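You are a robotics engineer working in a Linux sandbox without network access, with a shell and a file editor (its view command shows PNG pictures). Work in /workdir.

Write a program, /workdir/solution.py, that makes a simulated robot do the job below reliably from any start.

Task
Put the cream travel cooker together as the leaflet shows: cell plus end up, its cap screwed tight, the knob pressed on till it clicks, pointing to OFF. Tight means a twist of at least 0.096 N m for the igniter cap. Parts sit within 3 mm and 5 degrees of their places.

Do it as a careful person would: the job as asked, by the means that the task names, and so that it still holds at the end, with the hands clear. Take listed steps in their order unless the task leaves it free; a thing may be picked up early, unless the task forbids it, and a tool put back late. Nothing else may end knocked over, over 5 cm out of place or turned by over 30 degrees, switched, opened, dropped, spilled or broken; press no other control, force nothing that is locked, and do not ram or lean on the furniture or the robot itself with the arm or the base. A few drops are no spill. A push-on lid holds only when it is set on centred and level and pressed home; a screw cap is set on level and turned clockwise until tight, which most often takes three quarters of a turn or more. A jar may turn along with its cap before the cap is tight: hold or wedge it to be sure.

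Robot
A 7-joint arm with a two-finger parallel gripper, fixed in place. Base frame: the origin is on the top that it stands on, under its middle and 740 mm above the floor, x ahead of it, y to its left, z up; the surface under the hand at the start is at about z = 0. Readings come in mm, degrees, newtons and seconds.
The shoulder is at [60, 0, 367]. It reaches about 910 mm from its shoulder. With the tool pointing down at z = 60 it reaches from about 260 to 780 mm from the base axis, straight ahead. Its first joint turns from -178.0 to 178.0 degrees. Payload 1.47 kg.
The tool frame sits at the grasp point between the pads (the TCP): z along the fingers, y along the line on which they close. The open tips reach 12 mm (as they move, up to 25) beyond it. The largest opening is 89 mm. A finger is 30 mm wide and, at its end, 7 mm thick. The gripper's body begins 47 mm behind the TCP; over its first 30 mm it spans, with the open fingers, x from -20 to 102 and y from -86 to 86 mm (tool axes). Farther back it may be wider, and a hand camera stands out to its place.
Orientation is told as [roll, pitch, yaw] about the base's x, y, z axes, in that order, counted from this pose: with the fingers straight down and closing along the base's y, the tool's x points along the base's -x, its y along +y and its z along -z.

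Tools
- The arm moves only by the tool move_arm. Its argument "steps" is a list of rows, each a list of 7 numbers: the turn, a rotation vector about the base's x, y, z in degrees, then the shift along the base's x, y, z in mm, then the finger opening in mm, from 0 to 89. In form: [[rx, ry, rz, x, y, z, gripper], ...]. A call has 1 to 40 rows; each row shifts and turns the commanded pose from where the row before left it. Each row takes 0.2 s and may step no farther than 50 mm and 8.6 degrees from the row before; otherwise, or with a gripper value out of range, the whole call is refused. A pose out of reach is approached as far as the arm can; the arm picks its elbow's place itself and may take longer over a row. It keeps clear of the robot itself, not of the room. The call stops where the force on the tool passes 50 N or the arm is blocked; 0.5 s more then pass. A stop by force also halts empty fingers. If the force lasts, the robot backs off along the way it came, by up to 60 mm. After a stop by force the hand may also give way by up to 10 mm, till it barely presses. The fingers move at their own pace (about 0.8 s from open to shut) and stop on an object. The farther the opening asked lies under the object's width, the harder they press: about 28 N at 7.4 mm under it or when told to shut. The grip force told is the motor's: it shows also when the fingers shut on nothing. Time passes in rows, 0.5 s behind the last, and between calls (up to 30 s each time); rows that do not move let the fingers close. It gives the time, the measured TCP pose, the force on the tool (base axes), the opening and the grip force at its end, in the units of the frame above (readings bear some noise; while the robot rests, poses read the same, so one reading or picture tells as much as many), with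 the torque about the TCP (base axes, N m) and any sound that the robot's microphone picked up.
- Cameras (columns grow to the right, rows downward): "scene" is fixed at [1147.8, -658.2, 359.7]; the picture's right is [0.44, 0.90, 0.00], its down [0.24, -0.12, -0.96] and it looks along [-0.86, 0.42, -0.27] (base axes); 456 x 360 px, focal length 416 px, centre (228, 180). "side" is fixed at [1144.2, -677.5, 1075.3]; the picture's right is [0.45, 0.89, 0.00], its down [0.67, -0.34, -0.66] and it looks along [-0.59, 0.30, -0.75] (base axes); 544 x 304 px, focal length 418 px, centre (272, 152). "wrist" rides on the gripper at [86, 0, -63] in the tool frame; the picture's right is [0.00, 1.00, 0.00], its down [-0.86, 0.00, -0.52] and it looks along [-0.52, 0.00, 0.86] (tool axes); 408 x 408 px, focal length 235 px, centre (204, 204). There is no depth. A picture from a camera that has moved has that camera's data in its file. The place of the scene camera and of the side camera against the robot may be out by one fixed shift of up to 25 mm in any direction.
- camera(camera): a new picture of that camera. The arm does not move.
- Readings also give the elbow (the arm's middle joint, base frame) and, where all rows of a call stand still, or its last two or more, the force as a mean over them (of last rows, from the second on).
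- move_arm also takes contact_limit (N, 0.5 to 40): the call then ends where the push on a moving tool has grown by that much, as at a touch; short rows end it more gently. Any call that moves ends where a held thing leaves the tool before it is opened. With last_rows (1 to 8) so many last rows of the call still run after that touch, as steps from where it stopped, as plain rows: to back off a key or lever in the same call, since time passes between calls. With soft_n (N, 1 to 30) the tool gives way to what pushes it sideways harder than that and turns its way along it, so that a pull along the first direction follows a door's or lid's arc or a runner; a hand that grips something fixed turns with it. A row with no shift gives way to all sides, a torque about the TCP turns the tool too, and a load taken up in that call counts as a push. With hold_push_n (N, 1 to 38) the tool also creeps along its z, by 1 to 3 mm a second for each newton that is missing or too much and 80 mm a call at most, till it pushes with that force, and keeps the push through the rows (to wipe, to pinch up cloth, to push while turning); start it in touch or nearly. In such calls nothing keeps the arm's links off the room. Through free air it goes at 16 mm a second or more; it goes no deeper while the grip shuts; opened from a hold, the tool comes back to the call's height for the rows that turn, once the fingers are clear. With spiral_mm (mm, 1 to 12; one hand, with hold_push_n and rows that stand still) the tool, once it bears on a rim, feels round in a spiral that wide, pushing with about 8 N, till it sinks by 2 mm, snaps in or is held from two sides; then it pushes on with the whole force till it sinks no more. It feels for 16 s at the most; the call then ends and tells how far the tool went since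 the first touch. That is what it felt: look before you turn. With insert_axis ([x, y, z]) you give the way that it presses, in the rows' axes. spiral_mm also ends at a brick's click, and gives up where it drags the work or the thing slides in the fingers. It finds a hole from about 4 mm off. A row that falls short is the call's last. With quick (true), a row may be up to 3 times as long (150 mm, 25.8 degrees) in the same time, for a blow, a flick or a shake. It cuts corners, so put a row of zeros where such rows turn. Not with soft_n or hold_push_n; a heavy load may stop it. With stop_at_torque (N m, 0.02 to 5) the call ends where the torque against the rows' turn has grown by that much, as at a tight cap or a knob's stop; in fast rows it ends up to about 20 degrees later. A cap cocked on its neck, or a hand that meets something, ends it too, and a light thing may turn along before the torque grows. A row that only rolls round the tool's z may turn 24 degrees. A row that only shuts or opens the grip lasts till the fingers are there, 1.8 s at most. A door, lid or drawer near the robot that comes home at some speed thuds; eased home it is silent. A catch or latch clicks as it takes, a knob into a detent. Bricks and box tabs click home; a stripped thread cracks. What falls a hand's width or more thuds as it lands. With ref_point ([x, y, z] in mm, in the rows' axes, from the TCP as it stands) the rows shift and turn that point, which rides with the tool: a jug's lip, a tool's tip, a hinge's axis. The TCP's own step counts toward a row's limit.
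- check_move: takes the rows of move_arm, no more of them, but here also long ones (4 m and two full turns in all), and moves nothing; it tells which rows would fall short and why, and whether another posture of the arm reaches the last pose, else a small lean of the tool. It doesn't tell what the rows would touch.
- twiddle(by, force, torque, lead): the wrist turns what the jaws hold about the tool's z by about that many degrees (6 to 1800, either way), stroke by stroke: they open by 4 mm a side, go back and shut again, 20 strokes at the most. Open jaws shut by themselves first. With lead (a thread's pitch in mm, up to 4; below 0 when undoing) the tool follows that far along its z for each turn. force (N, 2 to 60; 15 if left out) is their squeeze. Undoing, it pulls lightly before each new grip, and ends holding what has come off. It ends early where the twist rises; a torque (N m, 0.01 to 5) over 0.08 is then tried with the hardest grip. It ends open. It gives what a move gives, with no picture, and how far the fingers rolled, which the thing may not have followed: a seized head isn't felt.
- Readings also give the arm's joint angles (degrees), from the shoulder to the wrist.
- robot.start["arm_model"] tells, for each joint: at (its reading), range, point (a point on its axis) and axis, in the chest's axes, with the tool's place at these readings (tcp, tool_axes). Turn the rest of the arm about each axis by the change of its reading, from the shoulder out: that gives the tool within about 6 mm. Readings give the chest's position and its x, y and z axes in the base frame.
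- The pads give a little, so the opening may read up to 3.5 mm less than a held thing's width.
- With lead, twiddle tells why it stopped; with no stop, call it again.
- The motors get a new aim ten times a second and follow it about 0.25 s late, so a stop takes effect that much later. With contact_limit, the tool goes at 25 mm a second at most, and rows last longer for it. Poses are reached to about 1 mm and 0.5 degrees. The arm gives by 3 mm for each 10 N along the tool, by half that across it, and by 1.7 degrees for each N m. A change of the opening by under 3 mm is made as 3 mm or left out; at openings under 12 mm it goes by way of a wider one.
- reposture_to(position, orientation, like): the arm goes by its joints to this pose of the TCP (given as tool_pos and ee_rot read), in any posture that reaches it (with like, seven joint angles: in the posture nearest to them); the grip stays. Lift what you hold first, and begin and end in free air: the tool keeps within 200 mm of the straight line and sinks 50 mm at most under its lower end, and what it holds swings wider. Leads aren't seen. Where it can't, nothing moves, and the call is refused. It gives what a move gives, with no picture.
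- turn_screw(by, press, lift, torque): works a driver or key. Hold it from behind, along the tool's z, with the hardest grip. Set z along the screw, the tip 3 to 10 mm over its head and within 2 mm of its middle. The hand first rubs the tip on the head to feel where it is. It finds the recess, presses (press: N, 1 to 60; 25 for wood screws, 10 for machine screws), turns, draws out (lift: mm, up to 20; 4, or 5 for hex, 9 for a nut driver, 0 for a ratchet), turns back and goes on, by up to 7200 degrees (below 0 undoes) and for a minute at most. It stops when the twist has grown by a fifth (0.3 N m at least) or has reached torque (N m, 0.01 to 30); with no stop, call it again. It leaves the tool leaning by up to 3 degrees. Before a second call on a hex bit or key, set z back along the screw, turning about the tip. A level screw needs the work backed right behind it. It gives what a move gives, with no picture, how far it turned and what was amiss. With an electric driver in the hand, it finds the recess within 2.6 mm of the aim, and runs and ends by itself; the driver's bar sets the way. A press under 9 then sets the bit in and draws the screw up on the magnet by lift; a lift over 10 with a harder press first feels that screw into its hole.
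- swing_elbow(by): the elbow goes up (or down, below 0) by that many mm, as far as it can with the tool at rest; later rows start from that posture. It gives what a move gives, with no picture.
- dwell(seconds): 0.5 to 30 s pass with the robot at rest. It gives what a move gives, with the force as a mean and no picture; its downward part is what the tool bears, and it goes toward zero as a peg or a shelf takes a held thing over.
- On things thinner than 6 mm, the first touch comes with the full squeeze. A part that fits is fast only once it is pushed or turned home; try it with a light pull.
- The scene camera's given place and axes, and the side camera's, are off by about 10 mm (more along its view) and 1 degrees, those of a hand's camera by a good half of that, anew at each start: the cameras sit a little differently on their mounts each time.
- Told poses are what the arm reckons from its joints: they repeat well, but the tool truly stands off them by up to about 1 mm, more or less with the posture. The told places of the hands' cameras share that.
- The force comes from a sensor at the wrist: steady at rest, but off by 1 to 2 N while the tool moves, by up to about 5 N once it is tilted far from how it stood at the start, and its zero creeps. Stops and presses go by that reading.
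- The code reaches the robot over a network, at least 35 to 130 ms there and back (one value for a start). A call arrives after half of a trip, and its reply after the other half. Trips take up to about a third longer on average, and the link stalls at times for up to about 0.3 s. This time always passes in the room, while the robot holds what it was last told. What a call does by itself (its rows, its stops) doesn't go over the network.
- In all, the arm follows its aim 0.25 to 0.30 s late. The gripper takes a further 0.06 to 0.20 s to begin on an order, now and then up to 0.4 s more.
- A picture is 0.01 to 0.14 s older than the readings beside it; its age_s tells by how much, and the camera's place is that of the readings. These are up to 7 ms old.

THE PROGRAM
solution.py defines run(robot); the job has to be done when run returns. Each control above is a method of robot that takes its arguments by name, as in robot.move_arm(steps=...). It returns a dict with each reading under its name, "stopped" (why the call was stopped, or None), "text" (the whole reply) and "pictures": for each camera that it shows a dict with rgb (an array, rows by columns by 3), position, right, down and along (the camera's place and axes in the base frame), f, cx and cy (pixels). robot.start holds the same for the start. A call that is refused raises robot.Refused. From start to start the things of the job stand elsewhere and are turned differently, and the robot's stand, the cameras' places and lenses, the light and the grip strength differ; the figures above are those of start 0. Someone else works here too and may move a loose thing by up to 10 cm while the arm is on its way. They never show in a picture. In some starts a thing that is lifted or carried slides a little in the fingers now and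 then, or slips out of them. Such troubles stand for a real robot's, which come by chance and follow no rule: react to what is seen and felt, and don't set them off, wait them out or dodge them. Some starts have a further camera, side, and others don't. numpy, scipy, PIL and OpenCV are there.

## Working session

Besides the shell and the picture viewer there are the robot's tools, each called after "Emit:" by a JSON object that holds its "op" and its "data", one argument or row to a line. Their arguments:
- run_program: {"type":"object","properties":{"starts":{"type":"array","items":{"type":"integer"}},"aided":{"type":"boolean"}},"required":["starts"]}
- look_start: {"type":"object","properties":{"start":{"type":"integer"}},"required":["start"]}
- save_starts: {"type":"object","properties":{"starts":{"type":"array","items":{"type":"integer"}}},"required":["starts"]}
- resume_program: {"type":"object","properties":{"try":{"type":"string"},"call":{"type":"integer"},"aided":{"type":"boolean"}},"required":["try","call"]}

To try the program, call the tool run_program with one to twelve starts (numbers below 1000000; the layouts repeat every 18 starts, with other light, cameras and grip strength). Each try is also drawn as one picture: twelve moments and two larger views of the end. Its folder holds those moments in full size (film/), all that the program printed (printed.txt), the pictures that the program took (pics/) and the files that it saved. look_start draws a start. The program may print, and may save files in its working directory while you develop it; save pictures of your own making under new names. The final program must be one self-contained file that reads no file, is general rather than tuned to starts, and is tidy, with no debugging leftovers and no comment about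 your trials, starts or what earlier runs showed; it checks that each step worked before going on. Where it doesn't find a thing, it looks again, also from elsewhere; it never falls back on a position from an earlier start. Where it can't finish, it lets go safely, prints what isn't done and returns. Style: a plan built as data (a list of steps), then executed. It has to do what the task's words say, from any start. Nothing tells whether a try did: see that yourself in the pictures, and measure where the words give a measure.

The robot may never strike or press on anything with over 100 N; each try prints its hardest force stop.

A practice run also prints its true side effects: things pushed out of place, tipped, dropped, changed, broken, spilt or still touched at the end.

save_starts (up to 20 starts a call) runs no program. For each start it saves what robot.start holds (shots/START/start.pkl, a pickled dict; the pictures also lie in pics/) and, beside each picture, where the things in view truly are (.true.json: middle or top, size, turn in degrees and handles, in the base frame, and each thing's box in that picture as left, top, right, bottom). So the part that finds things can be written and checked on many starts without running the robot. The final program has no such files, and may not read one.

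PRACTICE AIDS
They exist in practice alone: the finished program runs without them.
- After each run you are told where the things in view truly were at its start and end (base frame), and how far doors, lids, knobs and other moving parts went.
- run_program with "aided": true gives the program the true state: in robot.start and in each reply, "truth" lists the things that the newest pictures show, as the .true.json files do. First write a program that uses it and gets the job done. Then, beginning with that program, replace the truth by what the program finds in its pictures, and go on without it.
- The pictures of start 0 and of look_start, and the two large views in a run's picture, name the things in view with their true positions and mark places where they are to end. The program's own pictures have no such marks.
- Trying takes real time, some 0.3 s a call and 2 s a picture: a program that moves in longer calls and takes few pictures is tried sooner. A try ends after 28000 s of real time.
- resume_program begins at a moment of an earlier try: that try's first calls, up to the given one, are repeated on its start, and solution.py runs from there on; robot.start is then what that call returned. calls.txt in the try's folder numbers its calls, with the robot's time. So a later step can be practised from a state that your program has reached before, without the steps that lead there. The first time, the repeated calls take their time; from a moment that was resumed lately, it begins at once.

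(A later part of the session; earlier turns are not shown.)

```bash
cd /workdir; ls; wc -l dev/*.py; cat dev/build.sh
```

```text
dev
pics
runs
shots
solution.py
start0
   40 dev/debug.py
   70 dev/dims.py
   22 dev/gather.py
   11 dev/judge.py
   51 dev/lib0.py
   10 dev/mont.py
   53 dev/off.py
  247 dev/p1_geom.py
   86 dev/p2_shapes.py
  332 dev/p3_vision.py
  177 dev/p4_arm.py
  150 dev/p5_parts.py
  501 dev/p6_job.py
   24 dev/rough.py
   25 dev/scan.py
   40 dev/x1.py
 1839 total
cd /workdir; cat dev/p[0-9]_*.py dev/debug.py > solution.py; python3 -c "import solution"; rm -rf __pycache__
```

```bash
cd /workdir; cat dev/p1_geom.py dev/p2_shapes.py
```

```text
"""Puts the travel cooker together: bowl, burner, crown, trivet, cell, cap and knob.

Things are found by matching their shapes to pictures of the hand camera, whose mount is first
calibrated on the cooker. Lengths are in mm and angles in degrees; a pose is a 4 x 4 matrix.
"""
from contextlib import suppress
from dataclasses import dataclass
from functools import cache, cached_property
from itertools import product
from operator import itemgetter

import cv2
import numpy as np
from scipy.spatial.transform import Rotation

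# ---------------------------------------------------------------- poses

UP = np.array([0.0, 0.0, 1.0])


def shift(x=0.0, y=0.0, z=0.0):
    pose = np.eye(4)
    pose[:3, 3] = x, y, z
    return pose


def turn(x=0.0, y=0.0, z=0.0):
    """The pose that turns by a rotation vector."""
    pose = np.eye(4)
    pose[:3, :3] = cv2.Rodrigues(np.radians([x, y, z]).astype(float))[0]
    return pose


def inverse(pose):
    back = np.eye(4)
    back[:3, :3] = pose[:3, :3].T
    back[:3, 3] = -pose[:3, 3] @ pose[:3, :3]
    return back


def carry(pose, points):
    return np.asarray(points) @ pose[:3, :3].T + pose[:3, 3]


def place(pose):
    return pose[:3, 3].copy()


def put(pose, point):
    """The same attitude at another place."""
    return shift(*(point - place(pose))) @ pose


def turn_between(first, second):
    return Rotation.from_matrix(second[:3, :3] @ first[:3, :3].T).as_rotvec(degrees=True)


def wrap(angle, period=360.0):
    return (angle + period / 2) % period - period / 2


def bearing(vector):
    return float(np.degrees(np.arctan2(vector[1], vector[0])))


def heading(angle):
    return np.array([np.cos(np.radians(angle)), np.sin(np.radians(angle)), 0.0])


def yaw_of(pose):
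    return bearing(pose[:3, 0])


def tilt_of(pose):
    return float(np.degrees(np.arccos(np.clip(pose[2, 2], -1, 1))))


def length(vector):
    return float(np.linalg.norm(vector))


def spaced(size, step):
    """Evenly spread fractions of a stretch, about a step apart."""
    count = max(1, int(round(size / step)))
    return (np.arange(count) + 0.5) / count


def ramp(value, low, high):
    return np.clip((value - low) / (high - low), 0, 1)


# ---------------------------------------------------------------- solids

class Lathe:
    """A body of revolution. Its profile of (radius, height) runs outward, up and back in."""

    def __init__(self, profile, paint, at=(0, 0)):
        self.profile = np.array(profile, float)
        self.sides = list(zip(self.profile[:-1], self.profile[1:]))
        self.paint = paint
        self.at = np.array([at[0], at[1], 0.0])

    def _ring(self, radius, height, step):
        round_trip = 2 * np.pi * radius
        angle = 2 * np.pi * spaced(round_trip, min(step, round_trip / 6))
        outward = np.stack([np.cos(angle), np.sin(angle), 0 * angle], 1)
        return self.at + radius * outward + height * UP, outward[:, [1, 0, 2]] * [-1, 1, 0]

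    def edges(self, eye, step):
        """Points and directions along the rims, and along the contours that the eye sees."""
        found = [self._ring(r, z, step) for r, z in np.unique(self.profile, axis=0) if r > 0]
        eye = eye - self.at
        for (r0, z0), (r1, z1) in self.sides:
            if z1 - z0 < 2:
                continue
            cosine = (r0 + (r1 - r0) * (eye[2] - z0) / (z1 - z0)) / max(length(eye[:2]), 1e-6)
            for sign in (-1, 1) if abs(cosine) < 1 else ():
                outward = heading(bearing(eye) + sign * np.degrees(np.arccos(cosine)))
                run = (r1 - r0) * outward + (z1 - z0) * UP
                points = self.at + (r0 + 0.02) * outward + z0 * UP + np.outer(spaced(length(run), step), run)
                found.append((points, np.tile(run / length(run), (len(points), 1))))
        return found

    def skin(self, step):
        """Points spread over the surface."""
        return np.vstack([self._ring(*(a + part * (b - a)), step)[0]
                          for a, b in self.sides for part in spaced(length(b - a), step)])

    def hides(self, points, eye):
        start, way = points - self.at, eye - points
        way = way / np.linalg.norm(way, axis=1, keepdims=True)
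        hidden = np.zeros(len(points), bool)
        with np.errstate(divide="ignore", invalid="ignore"):
            for (r0, z0), (r1, z1) in self.sides:
                if z0 == z1:
                    far = (z0 - start[:, 2]) / way[:, 2]
                    radius = np.hypot(start[:, 0] + far * way[:, 0], start[:, 1] + far * way[:, 1])
                    hidden |= (far > 0.3) & (radius > min(r0, r1)) & (radius < max(r0, r1))
                    continue
                slope = (r1 - r0) / (z1 - z0)
                radius, growth = r0 + slope * (start[:, 2] - z0), slope * way[:, 2]
                a = way[:, 0] ** 2 + way[:, 1] ** 2 - growth ** 2
                b = start[:, 0] * way[:, 0] + start[:, 1] * way[:, 1] - radius * growth
                root = np.sqrt(b * b - a * (start[:, 0] ** 2 + start[:, 1] ** 2 - radius ** 2))
                for far in ((root - b) / a, (-root - b) / a):
                    height = start[:, 2] + far * way[:, 2]
                    hidden |= (far > 0.3) & (height > min(z0, z1)) & (height < max(z0, z1))
        return hidden

    def distance(self, points):
        """How far the points are from the surface; below zero inside."""
        local = points - self.at
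        radius, height = np.hypot(local[:, 0], local[:, 1]), local[:, 2]
        nearest, inside = np.full(len(points), np.inf), np.zeros(len(points), bool)
        for (r0, z0), (r1, z1) in self.sides:
            dr, dz = r1 - r0, z1 - z0
            part = np.clip(((radius - r0) * dr + (height - z0) * dz) / (dr * dr + dz * dz), 0, 1)
            nearest = np.minimum(nearest, np.hypot(radius - r0 - part * dr, height - z0 - part * dz))
            if dz:
                inside ^= ((height >= z0) != (height >= z1)) & (radius < r0 + dr * (height - z0) / dz)
        return np.where(inside, -nearest, nearest)


class Block:
    """A box of the given size around the origin of a pose."""

    def __init__(self, pose, size, paint):
        self.pose, self.back = pose, inverse(pose)
        self.half = np.array(size, float) / 2
        self.paint = paint

    def _ticks(self, axis, step):
        return (2 * spaced(2 * self.half[axis], step) - 1) * self.half[axis]

    def edges(self, eye, step):
        """Points and directions along the edges that bound the box as the eye sees it."""
        eye, found = carry(self.back, eye), []
        for axis, first, second in product(range(3), (-1, 1), (-1, 1)):
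            i, j = (axis + 1) % 3, (axis + 2) % 3
            if (first * eye[i] > self.half[i]) == (second * eye[j] > self.half[j]):
                continue
            points = np.outer(self._ticks(axis, step), np.eye(3)[axis])
            points[:, i], points[:, j] = first * self.half[i], second * self.half[j]
            found.append((carry(self.pose, points), np.tile(self.pose[:3, axis], (len(points), 1))))
        return found

    def skin(self, step):
        faces = [product(*[(-self.half[i], self.half[i]) if i == axis else self._ticks(i, step)
                           for i in range(3)]) for axis in range(3)]
        return carry(self.pose, [point for face in faces for point in face])

    def hides(self, points, eye):
        start = carry(self.back, points)
        way = carry(self.back, eye) - start + 1e-9
        low, high = (0.05 - self.half - start) / way, (self.half - 0.05 - start) / way
        enter, leave = np.minimum(low, high).max(1), np.maximum(low, high).min(1)
        return (enter < leave) & (leave > 0) & (enter < 1)

    def distance(self, points):
        beyond = np.abs(carry(self.back, points)) - self.half
        return np.linalg.norm(np.maximum(beyond, 0), axis=1) + np.minimum(beyond.max(1), 0)


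class Shape:
    """A thing's solids. The rough ones help to find it, but are not measured on."""

    def __init__(self, exact, rough=()):
        self.exact = list(exact)
        self.solids = self.exact + list(rough)
        self.cloud = np.vstack([solid.skin(6) for solid in self.solids])
        self.middle = (self.cloud.min(0) + self.cloud.max(0)) / 2
        self.radius = float(np.linalg.norm(self.cloud - self.middle, axis=1).max())

    def hides(self, points, eye):
        return np.any([solid.hides(points, eye) for solid in self.solids], axis=0)

    def distance(self, points):
        return np.min([solid.distance(points) for solid in self.solids], axis=0)

    def edges(self, eye, step, rough=False):
        found = [edge for solid in (self.solids if rough else self.exact) for edge in solid.edges(eye, step)]
        points, ways = (np.vstack(column) for column in zip(*found))
        seen = ~self.hides(points, eye)
        return points[seen], ways[seen]

    def patches(self, eye):
        """The surface points that the eye sees, by their paint."""
        return {paint: points[~self.hides(points, eye)] for paint, points in self.samples.items()}

    def grounded(self, pose):
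        """The same attitude, with the middle over the origin and the lowest point at height zero."""
        return shift(*-carry(pose, self.middle)[:2], -carry(pose, self.fine_cloud)[:, 2].min()) @ pose

    @cached_property
    def fine_cloud(self):
        return np.vstack([solid.skin(self.radius / 25) for solid in self.solids])

    @cached_property
    def samples(self):
        """A scatter of surface points for each paint."""
        found = {}
        for solid in self.solids:
            found.setdefault(solid.paint, []).append(solid.skin(self.radius / 20))
        return {paint: np.random.default_rng(0).permutation(np.vstack(points))[:120]
                for paint, points in found.items()}


# ---------------------------------------------------------------- the things

DECK, WELL_FLOOR = 70.0, 54.0
TUBE, STEM = (129.0, 55.0), (129.0, -58.0)
TUBE_TOP, STEM_TOP, JET_TOP, RIM_TOP = 77.5, 83.6, 80.0, 75.0
TRAY_FLOOR, HOLDER_FLOOR = 4.0, 4.0
PRONGS = (45, 135, 225, 315)

RIM = Lathe([(75.7, DECK), (73.4, RIM_TOP), (63, RIM_TOP), (63, DECK)], "steel")
JET = Lathe([(8.9, 66), (8.9, 76.8), (7.1, JET_TOP), (0, JET_TOP)], "brass")
HOB = Shape([RIM, JET, Lathe([(61, DECK), (25, DECK)], "cream")])
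COOKER = Shape(
    [RIM, JET,
     Lathe([(11.15, DECK), (11.15, TUBE_TOP), (7.7, TUBE_TOP), (7.7, DECK)], "black", TUBE),
     Lathe([(2.9, DECK), (2.9, STEM_TOP), (0, STEM_TOP)], "brass", STEM)],
    [Block(shift(33, 0, 40.3), (258.4, 208.2, 55.2), "cream")])
BOWL = Shape([Lathe([(19.9, 0), (59.4, 0), (59.9, 34), (58.6, 34), (57.4, 2), (19.9, 2), (19.9, 0)], "steel")])
BURNER = Shape([Lathe([(9.3, 0), (17.8, 0), (17.8, 30), (28, 30), (28, 46), (23, 46), (22.2, 38.2),
                       (9.3, 38.2), (9.3, 0)], "steel")])
CROWN = Shape([Lathe([(0, 0), (21, 0), (21, 7), (29, 7), (29, 16.3), (25, 20), (0, 20)], "brass")])
TRIVET = Shape([Lathe([(77.2, 0), (84, 0), (84, 7.5), (77.2, 7.5), (77.2, 0)], "black")]
               + [Block(turn(z=prong) @ shift(81, 0, 34.5), (9, 5, 55), "black") for prong in PRONGS]
               + [Block(turn(z=prong) @ shift(61.6, 0, 56.8), (47.6, 5, 10.4), "black") for prong in PRONGS])
CELL = Shape([Lathe([(0, 0), (7.2, 0), (7.2, 35.8)], "green"),
              Lathe([(7.2, 35.8), (7, 49), (2.5, 49), (2.5, 50.3), (0, 50.3)], "copper")])
HOLDER = Shape([Lathe([(0, -4), (19, -4), (19, -1), (11.9, 18), (8.4, 18), (8.4, 0), (0, 0)], "black")])
CELL_IN_HOLDER = Shape(CELL.solids + HOLDER.solids)
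CAP = Shape([Lathe([(0, 21), (12, 21), (12, 0), (15.3, 0), (14.5, 24), (0, 24)], "black"),
             Lathe([(6.6, 24), (6.6, 25), (0, 25)], "red")])
KNOB_TOP = 22.3
KNOB = Shape([Lathe([(0, 0), (19, 0), (19, 8), (17, 8), (16, 20.7), (14.6, KNOB_TOP), (0, KNOB_TOP)], "red")])
TRAY = Shape([Block(shift(z=7.5), (245, 245, 7), "blue")])
TRAY_RIM = Shape([Block(turn(z=side) @ shift(119, 0, 5.5), (12, 250, 11), "blue") for side in range(0, 360, 90)])
LEAFLET = Shape([Block(turn(x=-25) @ shift(0, 0, 146), (420, 2, 292), "print")])
STAND = Shape([Block(shift(-35, 0, 50), (340, 350, 100), "black"),
               Lathe([(0, 100), (65, 100), (65, 420), (0, 420)], "cream", (60, 0))])

# ---------------------------------------------------------------- the hand

OPEN = 89.0
FINGER_HALF = 15.0
DOWN = np.diag([-1.0, 1.0, -1.0, 1.0])


def fingertip(gap):
    """How far the tips reach beyond the TCP: the fingers swing on links as they close."""
    return float(np.sqrt(55.0 ** 2 - (gap / 2 - 9) ** 2)) - 30


def finger_blocks(gap):
    tip = fingertip(gap)
    return [block for side in (-1, 1) for block in (
        Block(shift(0, side * (gap / 2 + 4), tip - 30), (32, 9, 62), "black"),
        Block(shift(0, side * (gap / 2 + 8), tip - 45), (30, 16, 44), "black"),
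        Block(shift(0, side * (gap / 2 + 18), tip - 65), (36, 40, 30), "black"))]


@cache
def fingers(gap):
    return Shape(finger_blocks(gap))


@cache
def finger_points(gap):
    blocks = finger_blocks(gap)
    return np.vstack([finger_corners(gap)] + [block.skin(8) for block in blocks[::3]]
                     + [block.skin(18) for block in blocks])


def finger_corners(gap):
    return np.array(list(product((-FINGER_HALF, FINGER_HALF), (-gap / 2 - 7, gap / 2 + 7), [fingertip(gap)])))


def box_points(*spans):
    """A lattice that fills a box, corners included."""
    return list(product(*(np.linspace(low, high, int((high - low) / 25) + 2) for low, high in spans)))


PALM_POINTS = np.vstack([
    box_points((-20, 20), (-86, 86), (-107, -47)),      # the gripper's body
    box_points((-40, 40), (-55, 55), (-190, -77)),      # its motor
    box_points((35, 103), (-20, 20), (-107, -47)),      # the camera
    box_points((-78, -38), (-20, 20), (-140, -90)),     # the cable's plug
    box_points((-70, 70), (-70, 70), (-300, -190))])    # the arm's wrist
```

```bash
cd /workdir; cat dev/p3_vision.py
```

```text
# ---------------------------------------------------------------- seeing

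DIRECTIONS = 12
FIXED = 1e-3
FLAT = (9, 9, FIXED, FIXED, FIXED, 5)
FREE = (9, 9, 9, 15, 15, 15)


class Mount:
    """How the hand camera truly sits, against its told place."""

    def __init__(self):
        self.offset = np.eye(4)


def paint_maps(image):
    """For each paint, how well every pixel fits it."""
    red, green, blue = np.moveaxis(image, 2, 0)
    value = image.max(2) + 10
    light = value / np.percentile(value, 70)
    warm, ruddy, yellow = (red - blue) / value, (red - green) / value, (green - blue) / value
    paper = ramp(light, 0.5, 0.65) * ramp(np.abs(warm), 0.2, 0.13)
    marks = ramp(cv2.morphologyEx(light, cv2.MORPH_GRADIENT, np.ones((3, 3))), 0.15, 0.3)
    return {
        "red": ramp(ruddy, 0.2, 0.35) * ramp(yellow, 0.2, 0.1),
        "brass": ramp(np.minimum(warm, yellow), 0.24, 0.36),
        "copper": ramp(warm, 0.1, 0.3),
        "green": ramp(np.minimum(-ruddy, yellow), 0.03, 0.15),
        "blue": ramp(-warm, 0.08, 0.18) * ramp(light, 0.2, 0.35),
        "black": ramp(light, 0.65, 0.45) * ramp(warm, 0.3, 0.15),
        "steel": ramp(warm, 0.16, 0.08) * ramp(light, 0.2, 0.35),
        "cream": ramp(light, 0.5, 0.7) * ramp(warm, -0.04, 0.02) * ramp(ruddy, 0.13, 0.08),
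        "print": ramp(cv2.blur(paper, (31, 31)), 0.15, 0.4) * ramp(cv2.blur(marks, (31, 31)), 0.04, 0.15),
    }


def edge_maps(image):
    """For each direction, how clearly an edge lies across it at every pixel."""
    gx, gy = cv2.Sobel(image, -1, 1, 0) / 8, cv2.Sobel(image, -1, 0, 1) / 8
    xx, xy, yy = (cv2.GaussianBlur(p.sum(2), (0, 0), 0.6) for p in (gx * gx, gx * gy, gy * gy))
    contrast = np.hypot(xx - yy, 2 * xy) / (0.04 * (cv2.blur(image.mean(2), (5, 5)) + 50)) ** 2
    normal = np.arctan2(2 * xy, xx - yy) / 2
    return [(contrast / (1 + contrast) * np.cos(normal - k * np.pi / DIRECTIONS) ** 12).astype(np.float32)
            for k in range(DIRECTIONS)]


class View:
    """A picture of the hand camera. `near` lists the shapes and poses of what rides with the hand."""

    def __init__(self, picture, mount, near):
        self.image = cv2.GaussianBlur(np.asarray(picture["rgb"], np.float32), (0, 0), 0.6)
        self.told = np.eye(4)
        self.told[:3] = np.transpose([picture[key] for key in ("right", "down", "along", "position")])
        self.focal = float(picture["f"])
        self.centre = np.array([picture["cx"], picture["cy"]]) - 0.5
        self.size = np.array(self.image.shape[1::-1])
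        self.mount, self.near = mount, list(near)

    @property
    def camera(self):
        return self.told @ self.mount.offset

    @cached_property
    def paints(self):
        return paint_maps(self.image)

    @cached_property
    def edges(self):
        return np.array(edge_maps(self.image))

    @cached_property
    def wide_edges(self):
        return np.array([cv2.blur(cv2.dilate(layer, np.ones((3, 3))), (3, 3)) for layer in self.edges])

    @cached_property
    def clear(self):
        """The pixels that look past the hand."""
        pixels = np.stack(np.meshgrid(*(np.arange(2, size, 4) for size in self.size)), -1)
        rays = np.c_[(pixels.reshape(-1, 2) - self.centre) / self.focal, np.ones(pixels[..., 0].size)]
        hidden = self.hidden(carry(self.camera, 400 * rays), self.near).reshape(pixels.shape[:2])
        clear = cv2.resize(hidden.astype(np.float32), tuple(self.size)) < 0.01
        clear[[0, -1]] = clear[:, [0, -1]] = False
        return clear

    def project(self, points):
        local = carry(inverse(self.camera), points)
        return self.focal * local[..., :2] / np.maximum(local[..., 2:], 1) + self.centre

    def cells(self, points):
        """Rows and columns of the pixels at which points lie, held to the picture's border."""
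        pixels = np.clip(np.rint(self.project(points)), 0, self.size - 1).astype(int)
        return pixels[..., 1], pixels[..., 0]

    def sample(self, pixels):
        return cv2.remap(self.image, pixels.astype(np.float32), None, cv2.INTER_CUBIC)

    def pixel_size(self, point):
        return length(point - place(self.camera)) / self.focal

    def hidden(self, points, things):
        hidden = np.zeros(len(points), bool)
        for shape, pose in things:
            local, eye = (carry(inverse(pose), spots) for spots in (points, place(self.camera)))
            aside = np.linalg.norm(np.cross(local - eye, shape.middle - eye), axis=1)
            close = aside < (shape.radius + 4) * np.linalg.norm(local - eye, axis=1)
            if close.any():
                hidden[close] |= shape.hides(local[close], eye)
        return hidden

    def shows(self, points, others):
        pixels = self.project(points)
        return ((pixels > 5) & (pixels < self.size - 6)).all(1) & ~self.hidden(points, self.near + list(others))

    def outline(self, shape, pose, pixels_apart, rough):
        """A shape's edge points in the base frame, and their normals in the picture."""
        step = pixels_apart * self.pixel_size(carry(pose, shape.middle))
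        points, ways = shape.edges(carry(inverse(pose), place(self.camera)), step, rough)
        along = self.project(carry(pose, points + 0.1 * ways)) - self.project(carry(pose, points))
        along /= np.maximum(np.linalg.norm(along, axis=1, keepdims=True), 1e-9)
        return carry(pose, points), along[:, ::-1] * [1, -1]

    def patches(self, shape, pose):
        found = shape.patches(carry(inverse(pose), place(self.camera)))
        return {paint: carry(pose, points) for paint, points in found.items()}

    def match(self, shape, pose, others, reach):
        """Looks for an edge within reach of each outline point.

        Gives the points, how their pixels move along the normal as they shift, the misses and weights.
        """
        points, normals = self.outline(shape, pose, 3, rough=False)
        shown = self.shows(points, others)
        points, normals = points[shown], normals[shown]
        if not len(points):
            return points, points, np.zeros(0), np.zeros(0)
        offsets = np.arange(-reach - 1, reach + 1.01, 0.5)
        across = self.project(points)[:, None] + offsets[:, None] * normals[:, None]
        along = (normals[:, ::-1] * [1, -1])[:, None]
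        profile = np.mean([self.sample(across + side * along) for side in (-1, 0, 1)], axis=0)
        slope = np.linalg.norm(profile[:, 2:] - profile[:, :-2], axis=2)
        before, here, after, offsets = slope[:, :-2], slope[:, 1:-1], slope[:, 2:], offsets[2:-2]
        strength = np.where((here > before) & (here >= after) & (here > 5), here / (here + 15), 0)
        best = np.arange(len(points)), np.argmax(strength * np.exp(-1.5 * (offsets / reach) ** 2), axis=1)
        bend = np.minimum(before[best] - 2 * here[best] + after[best], -1e-6)
        miss = offsets[best[1]] + np.clip(0.25 * (before[best] - after[best]) / bend, -0.25, 0.25)
        local = carry(inverse(self.camera), points)
        pull = np.c_[normals, -(normals * local[:, :2]).sum(1) / local[:, 2]] * self.focal / local[:, 2:]
        return points, pull @ self.camera[:3, :3].T, miss, strength[best] / (1 + (3 * miss / reach) ** 2)

    def likeness(self, shape, pose, others=()):
        """How well the picture bears out a shape at a pose, from 0 to 1."""
        points, normals = self.outline(shape, pose, 3, rough=True)
        shown = self.shows(points, others)
        edges = self.edges[(direction_of(normals[shown]), *self.cells(points[shown]))]
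        paints = [self.paints[paint][self.cells(patch[self.shows(patch, others)])]
                  for paint, patch in self.patches(shape, pose).items()]
        paints = [values.mean() for values in paints if len(values) > 5] or [0]
        return float(edges.sum() / max(len(edges), 0.25 * len(points), 1) * np.mean(paints))

    def scores(self, shape, pose, shifts, others):
        """A quick and lenient likeness of the shape at the pose, for each of many small shifts."""

        def mean_over(maps, points, among, *layers):
            cells = self.cells(points + among[:, None])
            clear = self.clear[cells]
            return (maps[(*layers, *cells)] * clear).sum(1) / np.maximum(clear.sum(1), max(0.5 * len(points), 1))

        patches = {paint: patch[~self.hidden(patch, others)] for paint, patch in self.patches(shape, pose).items()}
        score = np.mean([mean_over(self.paints[paint], patch, shifts)
                         for paint, patch in patches.items() if len(patch) > 5] or [np.zeros(len(shifts))], axis=0)
        likely = score > 0.25
        if likely.any():
            apart = max(3, shape.radius / self.pixel_size(carry(pose, shape.middle)) / 7)
            points, normals = self.outline(shape, pose, apart, rough=True)
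            shown = ~self.hidden(points, others)
            score[likely] *= mean_over(self.wide_edges, points[shown], shifts[likely], direction_of(normals[shown]))
        return score * likely


def direction_of(normals):
    return np.rint(np.arctan2(normals[:, 1], normals[:, 0]) * DIRECTIONS / np.pi).astype(int) % DIRECTIONS


def grid(spans, step):
    """Offsets that fill a box of the given half sizes."""
    ticks = [step * np.arange(-int(span / step), int(span / step) + 1) for span in spans]
    return np.stack(np.meshgrid(*ticks), -1).reshape(-1, 3)


def search(views, shape, poses, offsets, others=(), keep=3):
    """Tries the shape at every pose shifted by every offset; gives the best few that lie apart."""
    pixel = views[0].pixel_size(carry(poses[0], shape.middle))
    tiles = np.unique(np.rint(offsets / (70 * pixel)), axis=0, return_inverse=True)[1].ravel()
    found = []
    for pose, tile in product(poses, range(tiles.max() + 1)):
        shifts = offsets[tiles == tile]
        pose, shifts = shift(*shifts.mean(0)) @ pose, shifts - shifts.mean(0)
        score = np.mean([view.scores(shape, pose, shifts, others) for view in views], axis=0)
        if score.any():
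            found.append((score.max(), shift(*shifts[score.argmax()]) @ pose))
    best, marks = [], shape.cloud[::len(shape.cloud) // 8]
    for _, pose in sorted(found, key=lambda entry: -entry[0]):
        if all(np.abs(carry(pose, marks) - carry(other, marks)).max() > 4 * pixel for other in best):
            best.append(pose)
        if len(best) == keep:
            break
    return best


def nudged(pose, pivot, change):
    """A pose shifted, and turned about a pivot."""
    return shift(*(pivot + change[:3])) @ turn(*change[3:]) @ shift(*-pivot) @ pose


def leverage(points, pull, pivot):
    return np.c_[pull, np.radians(np.cross(points - pivot, pull))]


def fit(views, shape, pose, slack, others=(), frame=None, reaches=(4, 3, 2, 1.5, 1.5)):
    """Draws a shape onto its edges. Slack is how far it may shift along a frame's axes and turn about them."""
    frame = shift(*carry(pose, shape.middle)) if frame is None else frame
    basis, pivot = np.kron(np.eye(2), frame[:3, :3]), place(frame)
    stiffness, moved = 1 / np.square(slack), np.zeros(6)
    for reach in reaches:
        normal, gradient = np.diag(stiffness), -stiffness * moved
        for view in views:
            points, pull, miss, weight = view.match(shape, pose, others, reach)
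            rates = leverage(points, pull, pivot) @ basis
            normal = normal + rates.T @ (rates * weight[:, None])
            gradient = gradient + rates.T @ (weight * miss)
        step = np.linalg.solve(normal, gradient)
        pose, moved = nudged(pose, pivot, basis @ step), moved + step
    return pose


def best_fit(views, shape, poses, slack, others=(), **options):
    """Fits from each of the poses; gives the result that the views bear out best, and its likeness."""
    fitted = [fit(views, shape, pose, slack, others, **options) for pose in poses]
    return max(((pose, np.mean([view.likeness(shape, pose, others) for view in views])) for pose in fitted),
               key=lambda entry: entry[1], default=(np.eye(4), 0.0))


def spot(view, shape, poses, span, others=(), keep=3):
    """Searches within a span of the poses, on their level; gives the best pose and its likeness."""
    offsets = grid((span, span, 0), 2 * view.pixel_size(carry(poses[0], shape.middle)))
    return best_fit([view], shape, search([view], shape, poses, offsets, others, keep), FLAT, others)


def spun(pose, yaws):
    return [pose @ turn(z=yaw) for yaw in yaws]


def attitudes(most_tilt, spins):
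    """Ways in which a thing may lie, about 15 degrees apart."""
    return [turn(z=360 * way) @ turn(y=tilt) @ turn(z=spin) for tilt in range(0, most_tilt + 1, 15)
            for way in spaced(360 * np.sin(np.radians(tilt)), 15) for spin in spins]


def spot_fallen(views, shape, ways, around, others):
    """Finds a thing that lies any of the ways round, near a point and at any height; gives pose and likeness."""

    def best_of(starts):
        fitted = [fit(views, shape, start, FREE, others) for start in starts]
        return best_fit(views, shape, [pose for pose in fitted if carry(pose, shape.cloud)[:, 2].min() > -3], FREE, others)

    first, poses = views[0], []
    for level in (2, DECK / 2, DECK):
        lying = [shift(around[0], around[1], level) @ shape.grounded(way) for way in ways]
        offsets = grid((130, 130, 0), 2.5 * first.pixel_size(place(lying[0])))
        for pose in search([first], shape, lying, offsets, others, keep=6):
            ray = carry(pose, shape.middle) - place(first.camera)
            poses += search(views[1:], shape, [pose], np.outer(np.arange(-25, 40, 1.5), ray / ray[2]), others, keep=1)
    best = best_of(poses)[0]
    turned = [shift(*carry(best, shape.middle)) @ way @ shift(*-shape.middle) for way in ways]
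    return best_of([best] + search(views, shape, turned, grid((6, 6, 8), 2), others, keep=8))


def calibrate(views, mount, cooker):
    """Finds the camera's mount and the cooker's pose together, from views all around the cooker."""
    seen = []
    for view in views:
        offsets = grid((24, 24, 20), 2.5 * view.pixel_size(carry(cooker, DECK * UP)))
        seen.append(best_fit([view], COOKER, search([view], COOKER, [cooker], offsets), (9, 9, 9, 0.5, 0.5, 3))[0])
    system = np.vstack([np.c_[-view.camera[:3, :3], np.eye(3)[:, :2]] for view in views])
    guess = np.linalg.lstsq(system, np.concatenate([place(pose) for pose in seen]), rcond=None)[0]
    mount.offset = mount.offset @ shift(*guess[:3])
    cooker = shift(*guess[3:]) @ turn(z=bearing(sum(pose[:3, 0] for pose in seen)))
    stiffness = np.diag(1 / np.square([9, 9, 0.02, FIXED, FIXED, 3, 9, 9, 9, 1, 1, 1]))
    for reach in (6, 5, 4, 3, 3, 2, 2, 1.5, 1.5, 1.5):
        normal, gradient = stiffness, np.zeros(12)
        for view in views:
            points, pull, miss, weight = view.match(COOKER, cooker, (), reach)
            rates = np.c_[leverage(points, pull, place(cooker)),
                          -leverage(points, pull, place(view.camera)) @ np.kron(np.eye(2), view.camera[:3, :3])]
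            normal = normal + rates.T @ (rates * weight[:, None])
            gradient = gradient + rates.T @ (weight * miss)
        step = np.linalg.solve(normal, gradient)
        cooker = nudged(cooker, place(cooker), step[:6])
        mount.offset = mount.offset @ shift(*step[6:9]) @ turn(*step[9:])
    return cooker


def spot_cooker(view, around, span):
    """Finds the hob within a span of a point, then the way the cooker is turned about it."""
    start = shift(around[0], around[1])
    step = 2 * view.pixel_size(carry(start, DECK * UP))
    found = [spot(view, COOKER, spun(hob, range(0, 360, 3)), 1.8 * step)
             for hob in search([view], HOB, [start], grid((span, span, 0), step), keep=2)]
    return max(found, key=lambda entry: entry[1], default=(start, 0.0))


def aim_pointer(view, knob):
    """Turns the knob's pose about its axis so that its y runs along the white pointer; None if unseen."""

    def whiteness(points):
        return view.sample(view.project(carry(knob, points + KNOB_TOP * UP)))[..., 1:].mean(2)

    spokes = whiteness(np.array([[radius * heading(angle) for radius in range(6, 13)] for angle in range(360)])).mean(1)
    ridge = spokes - np.maximum(np.roll(spokes, 25), np.roll(spokes, -25))
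    if ridge.max() < 15:
        return None
    knob = knob @ turn(z=int(ridge.argmax()) - 90)
    across, along = np.arange(-4.5, 4.51, 0.25), np.arange(3.5, 12.51, 0.5)
    for _ in range(3):
        bar = whiteness(np.stack(np.meshgrid(across, along, 0), -1)[:, :, 0])
        low = np.maximum(bar[:, :1], bar[:, -1:])
        bar = ramp((bar - low) / (bar.max(1, keepdims=True) - low + 1), 0.2, 0.8) + 1e-6
        slope = np.polyfit(along, bar @ across / bar.sum(1), 1)[0]
        knob = knob @ turn(z=-np.degrees(np.arctan(slope)))
    return knob
```

```bash
cd /workdir; cat dev/p4_arm.py dev/p5_parts.py
```

```text
# ---------------------------------------------------------------- the arm

WRIST_BACK, WRIST_ASIDE = 247.0, 76.0
WRIST_RANGE = (150.0, 632.0)
ROLL_RANGE, MOST_SLANT = 160.0, 63.0
STILL = np.zeros(6)


class Trouble(Exception):
    """A step did not go as it should."""


def tool_pose(point, yaw, lean=0.0):
    """Fingers down; a lean above zero tips them toward the camera's side."""
    return shift(*point) @ turn(z=yaw) @ turn(y=lean) @ DOWN


def slant_of(pose):
    """The angle by which the fingers are off pointing down."""
    return 180 - tilt_of(pose)


def swing_of(pose):
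    """The rotation vector that takes fingers pointing down to those of the pose."""
    axis = np.cross(-UP, pose[:3, 2])
    return axis / max(length(axis), 1e-9) * np.degrees(np.arctan2(length(axis), -pose[2, 2]))


class Arm:
    """Moves the tool to poses, and keeps the latest readings."""

    def __init__(self, robot):
        self.robot = robot
        self.reading = robot.start
        self.opening = OPEN
        self.sounds = []
        self.aim, self.free_moves = self.pose, 0
        self.shoulder = np.add(robot.start["chest position"], robot.start["arm_model"]["point"][0])

    @property
    def pose(self):
        pose = shift(*self.reading["tool_pos"])
        pose[:3, :3] = Rotation.from_euler("xyz", self.reading["ee_rot"], degrees=True).as_matrix()
        return pose @ DOWN

    @property
    def gap(self):
        return self.reading["finger_gap"]

    @property
    def force(self):
        return np.array(self.reading.get("mean force", self.reading["ft_force"]))

    def azimuth(self, point):
        return bearing(point - self.shoulder)

    def roll(self, pose):
        """The wrist's turn at a pose; it is zero with the camera on the far side of the hand."""
        upright = turn(*-swing_of(pose)) @ pose
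        return wrap(yaw_of(upright) - self.azimuth(carry(pose, (0, 0, -WRIST_BACK))))

    def stretch(self, pose):
        """The distance from the shoulder to the wrist, with the elbow up."""
        joint = carry(pose, (0, 0, -WRIST_BACK))
        outward = heading(self.azimuth(joint))
        outward -= pose[:3, 2] * (outward @ pose[:3, 2])
        return length(joint - WRIST_ASIDE * outward / length(outward) - self.shoulder)

    def strain(self, pose, *beside):
        """How awkward a pose is for the arm, with others of the same attitude; infinite if out of reach."""
        roll, stretches = self.roll(pose), [self.stretch(each) for each in (pose, *beside)]
        spare = min(min(stretches) - WRIST_RANGE[0], WRIST_RANGE[1] - max(stretches))
        if spare < 0 or abs(roll) > ROLL_RANGE or slant_of(pose) > MOST_SLANT:
            return np.inf
        return (roll / 90) ** 2 + 4 * ramp(spare, 40, 0)

    def drawn_in(self, pose):
        """The pose, brought nearer on its level if the arm is too short for it."""
        inward = shift(*-5 * heading(self.azimuth(place(pose))))
        for _ in range(60):
            if self.stretch(pose) > WRIST_RANGE[1]:
                pose = inward @ pose
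        return pose

    def heard(self, *words):
        return any(word in sound for word in words for sound in self.sounds)

    def call(self, control, **arguments):
        try:
            self.reading = getattr(self.robot, control)(**arguments)
        except self.robot.Refused as refusal:
            raise Trouble(str(refusal)) from refusal
        self.sounds.append(str(self.reading.get("heard", "")))
        return self.reading

    def send(self, rows, **options):
        """Runs rows of turn and shift; returns why they were stopped, or None."""
        rows = [[float(value) for value in row] + [float(self.opening)] for row in rows]
        for first in range(0, len(rows), 40):
            if self.call("move_arm", steps=rows[first:first + 40], **options)["stopped"]:
                break
        return self.reading["stopped"]

    def _coordinates(self, pose):
        """Azimuth, radius, height, yaw and swing. The yaw counts on through the wrist's range."""
        offset = place(pose) - self.shoulder
        yaw = self.roll(pose) + self.azimuth(carry(pose, (0, 0, -WRIST_BACK))) + 180
        return np.r_[bearing(offset), length(offset[:2]), offset[2], yaw, swing_of(pose)]

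    def path(self, start, target, pace=40.0, turn_pace=7.5):
        """Poses from start to target, on an arc around the shoulder."""
        first, last = self._coordinates(start), self._coordinates(target)
        change = last - first
        way = length([np.radians(change[0]) * max(first[1], last[1]), change[1], change[2]])
        count = int(max(way / pace, length(change[3:]) / turn_pace)) + 1
        return [shift(*(self.shoulder + c[1] * heading(c[0]) + c[2] * UP)) @ turn(*c[4:]) @ turn(z=c[3]) @ DOWN
                for c in np.linspace(first, last, count + 1)]

    def take_stock(self):
        """After a touch, the pose that the motors aim at has to be learnt anew."""
        self.aim, self.free_moves = self.pose, 0

    def go(self, target, pace, **options):
        """Heads for a pose; returns why it was stopped, or None."""
        poses = self.path(self.aim, target, pace)
        rows = [np.r_[turn_between(a, b), place(b) - place(a)] for a, b in zip(poses, poses[1:])]
        stopped = self.send(rows + [STILL] * 2, **options)
        miss = np.r_[place(self.pose) - place(target), turn_between(target, self.pose)]
        if stopped or length(miss[:3]) > 2.5:
            self.take_stock()
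            return stopped or ("a pose was out of reach" if length(miss[:3]) > 20 else None)
        self.free_moves += 1
        self.aim = nudged(target, place(target), miss / min(self.free_moves, 3))
        return None

    def move(self, target, pace=30.0):
        """Goes to a pose through free air."""
        stopped = self.go(target, pace)
        if stopped:
            raise Trouble(stopped)

    def touches(self, target, pace, limit):
        """Creeps toward a pose; tells whether something was met on the way."""
        return bool(self.go(target, pace, contact_limit=limit))

    def feel_in(self):
        """Bears down lightly and circles until the held thing sinks into its seat."""
        self.send([STILL] * 5, hold_push_n=6, spiral_mm=4, insert_axis=[0, 0, -1])
        self.ease()

    def nudge(self, step):
        self.send([np.r_[0, 0, 0, step], STILL, STILL])

    def ease(self):
        """Gives way to the force on the tool until the arm no longer strains."""
        for _ in range(15):
            if length(self.force) > 3:
                self.nudge(np.clip(self.force / 3, -4, 4))
        self.take_stock()

    def wait(self):
        self.send([STILL] * 3)

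    def grip(self, opening):
        self.opening = float(np.clip(opening, 0, OPEN))
        self.wait()

    def raise_elbow(self, target):
        """Goes by the joints to a pose high over the table, ending with the elbow up."""
        angles = Rotation.from_matrix((target @ DOWN)[:3, :3]).as_euler("xyz", degrees=True)
        like = [self.azimuth(place(target)), -20, 0, 110, 0, 70, -self.roll(target)]
        self.call("reposture_to", position=place(target).tolist(), orientation=angles.tolist(),
                  like=[float(angle) for angle in like])
        self.wait()
        self.take_stock()


# ---------------------------------------------------------------- the parts

@dataclass(frozen=True, eq=False)
class Part:
    name: str
    shape: Shape
    seat: tuple             # where its foot is to end, in the cooker's frame
    entry: float            # the height of its foot when it first meets the cooker
    grips: tuple            # in its own frame: the point between the fingertips, and the tool's yaw
    width: float            # between the pads
    waist: float = 0.0      # the height at which it is held to be stood up; zero if it is held off its axis
    period: float = 0.0     # the turn after which it looks the same; zero if it is round
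    settles: float = 0.0    # how far it slides on into its seat, where the fingers cannot follow
    sinks: float = 0.0      # how far it goes down while it is fastened

    def twist(self, pose):
        """How far it is turned from the right way, at a pose in the cooker's frame."""
        return wrap(yaw_of(pose), self.period) if self.period else 0.0

    def is_home(self, pose):
        return self.is_on(pose, 0) and abs(self.twist(pose)) < 3

    def is_on(self, pose, proud):
        """Whether it sits centred and level on its seat, standing out by no more than that."""
        off = carry(pose, self.shape.middle) - self.shape.middle - self.seat
        return length(off[:2]) < 2.7 and -4 < off[2] < proud + 2.2 and tilt_of(pose) < 4


def around_axis(height):
    return tuple((height * UP, yaw) for yaw in range(0, 360, 10))


def along_rim(radius, height, places):
    return tuple((radius * heading(at) + height * UP, at + side) for at in places for side in (-90, 90))


SPILL_BOWL = Part("bowl", BOWL, (0, 0, WELL_FLOOR), JET_TOP, along_rim(59, 14, range(0, 360, 15)), 4, settles=7)
GAS_BURNER = Part("burner", BURNER, (0, 0, WELL_FLOOR), JET_TOP, around_axis(24), 56, waist=38)
FLAME_CROWN = Part("crown", CROWN, (0, 0, 93), 100, around_axis(3), 58, waist=11.5)
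PAN_TRIVET = Part("trivet", TRIVET, (0, 0, DECK), RIM_TOP, along_rim(61.6, 45.5, PRONGS), 48, period=90)
IGNITER_CELL = Part("cell", CELL, (*TUBE, 40), TUBE_TOP, around_axis(31), 14, waist=29, settles=6.5)
IGNITER_CAP = Part("cap", CAP, (*TUBE, DECK), 90.5, around_axis(8), 31, waist=12, sinks=4)
GAS_KNOB = Part("knob", KNOB, (*STEM, 72), STEM_TOP, around_axis(9.5), 32, waist=15, period=360, sinks=1)

LEANS = (0, -8, 8, -15, 15, -22, 22, -30, 30)
TOPPLED = 40.0


def grip_at(part, point, yaw, lean):
    """The tool's pose when the lowest corners of the fingertips flank a point."""
    corner = FINGER_HALF * abs(np.sin(np.radians(lean))) * UP
    return tool_pose(point + corner, yaw, lean) @ shift(z=-fingertip(part.width))


def settle_spin(part, view, seen, before):
    """Gives a fitted pose its spin, which the outline of a round thing leaves open."""
    if part is PAN_TRIVET:
        return seen
    seen = seen @ turn(z=yaw_of(inverse(seen) @ before))
    aimed = aim_pointer(view, seen) if part is GAS_KNOB and tilt_of(seen) < TOPPLED else None
    return seen if aimed is None else aimed


class Bench:
    """What is known to stand where."""

    def __init__(self):
        self.cooker = None
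        self.scenery = {STAND: np.eye(4)}   # shape: its pose
        self.loose = {}                     # part: its pose
        self.seated = {}                    # part: its pose in the cooker's frame
        self.lost = {}                      # part: the point at which to look for it first
        self.clearing = None                # the place that the bowl leaves free on its tray

    def things(self, but=None):
        """The shapes and poses of all that is known, but for one shape."""
        found = list(self.scenery.items()) + [(COOKER, self.cooker)] * (self.cooker is not None)
        found += [(part.shape, pose) for part, pose in self.loose.items()]
        found += [(part.shape, self.cooker @ pose) for part, pose in self.seated.items()]
        return [(shape, pose) for shape, pose in found if but is None or shape.solids[0] not in but.solids]

    def clearances(self, points, but=None):
        """How near the points come to each thing that is close by."""
        found = [40.0]
        for shape, pose in self.things(but):
            local = carry(inverse(pose), points)
            local = local[np.linalg.norm(local - shape.middle, axis=1) < shape.radius + 25]
            if len(local):
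                found.append(shape.distance(local).min())
        return np.array(found)

    def crowding(self, tool, gap, but=None, spare=0.0):
        """How cramped the hand is at a pose; infinite if it cannot be there. The tips may have room to spare."""
        tips, palm = carry(tool, finger_points(round(gap))) + spare * UP, carry(tool, PALM_POINTS)
        if tips[:, 2].min() < 0 or palm[:, 2].min() < 9:
            return np.inf
        around_palm = self.clearances(palm, but)
        if around_palm.min() < 3:
            return np.inf
        return 20 * np.sum(ramp(np.r_[self.clearances(tips, but), around_palm - 6], 12, -4) ** 2)

    def guise(self, part):
        """The shape that a loose part shows: the cell's includes its holder as long as it stands in it."""
        holder = self.scenery.get(HOLDER)
        if part is IGNITER_CELL and holder is not None and length(place(holder) - place(self.loose[part])) < 1:
            return CELL_IN_HOLDER
        return part.shape

    def lose(self, part, point):
        self.loose.pop(part, None)
        self.seated.pop(part, None)
        self.lost[part] = point * [1, 1, 0]

    def record(self, part, pose):
        """Notes where a part was seen, as seated or as loose."""
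        for table in (self.loose, self.seated, self.lost):
            table.pop(part, None)
        local = inverse(self.cooker) @ pose
        if part.is_on(local, part.sinks) if part.sinks else part.is_home(local):
            self.seated[part] = local
        else:
            self.loose[part] = pose

    def ways_to_seat(self, part):
        """Cost, grasp and goals for each way to bring a part that stands to its seat."""
        goals = spun(self.cooker @ shift(*part.seat), np.arange(0, 360, part.period or 15))
        return [(abs(lean) / 3, self.loose[part] @ grip_at(part, point, yaw, lean), goals)
                for (point, yaw), lean in product(part.grips, LEANS)]

    def ways_to_right(self, part):
        """The same for a quarter turn that brings a part from its side to its foot, or from its head to its side."""
        pose, ways = self.loose[part], []
        lying = part.shape.grounded(pose)
        spots = [self.clearing, place(pose) - place(lying)]
        due = 0 if tilt_of(pose) < 125 else 90
        shortfalls = np.arange(0, 0.6 * part.width, 6)  # the wider it is, the farther it rights itself
        for yaw, lean, short, side in product(range(0, 360, 30), range(-180, 180, 4), shortfalls, (-1, 1)):
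            grip = tool_pose(part.waist * UP, yaw, lean) @ shift(z=8 - fingertip(part.width))
            rest = turn(y=side * (due + short)) @ turn(z=-yaw)
            if abs((pose @ grip)[2, 1]) > 0.06 or max(slant_of(pose @ grip), slant_of(rest @ grip)) > MOST_SLANT:
                continue
            rest = part.shape.grounded(rest)
            for stance in (lying, rest):
                dip = max(2 - carry(stance @ grip, finger_corners(part.width))[:, 2].min(), 0)
                grip = inverse(stance) @ shift(z=dip) @ stance @ grip
            ways += [(short / 2 + 6 * rank, pose @ grip, [shift(*spot) @ turn(z=way) @ rest for way in range(0, 360, 20)])
                     for rank, spot in enumerate(spots)]
        return ways
```

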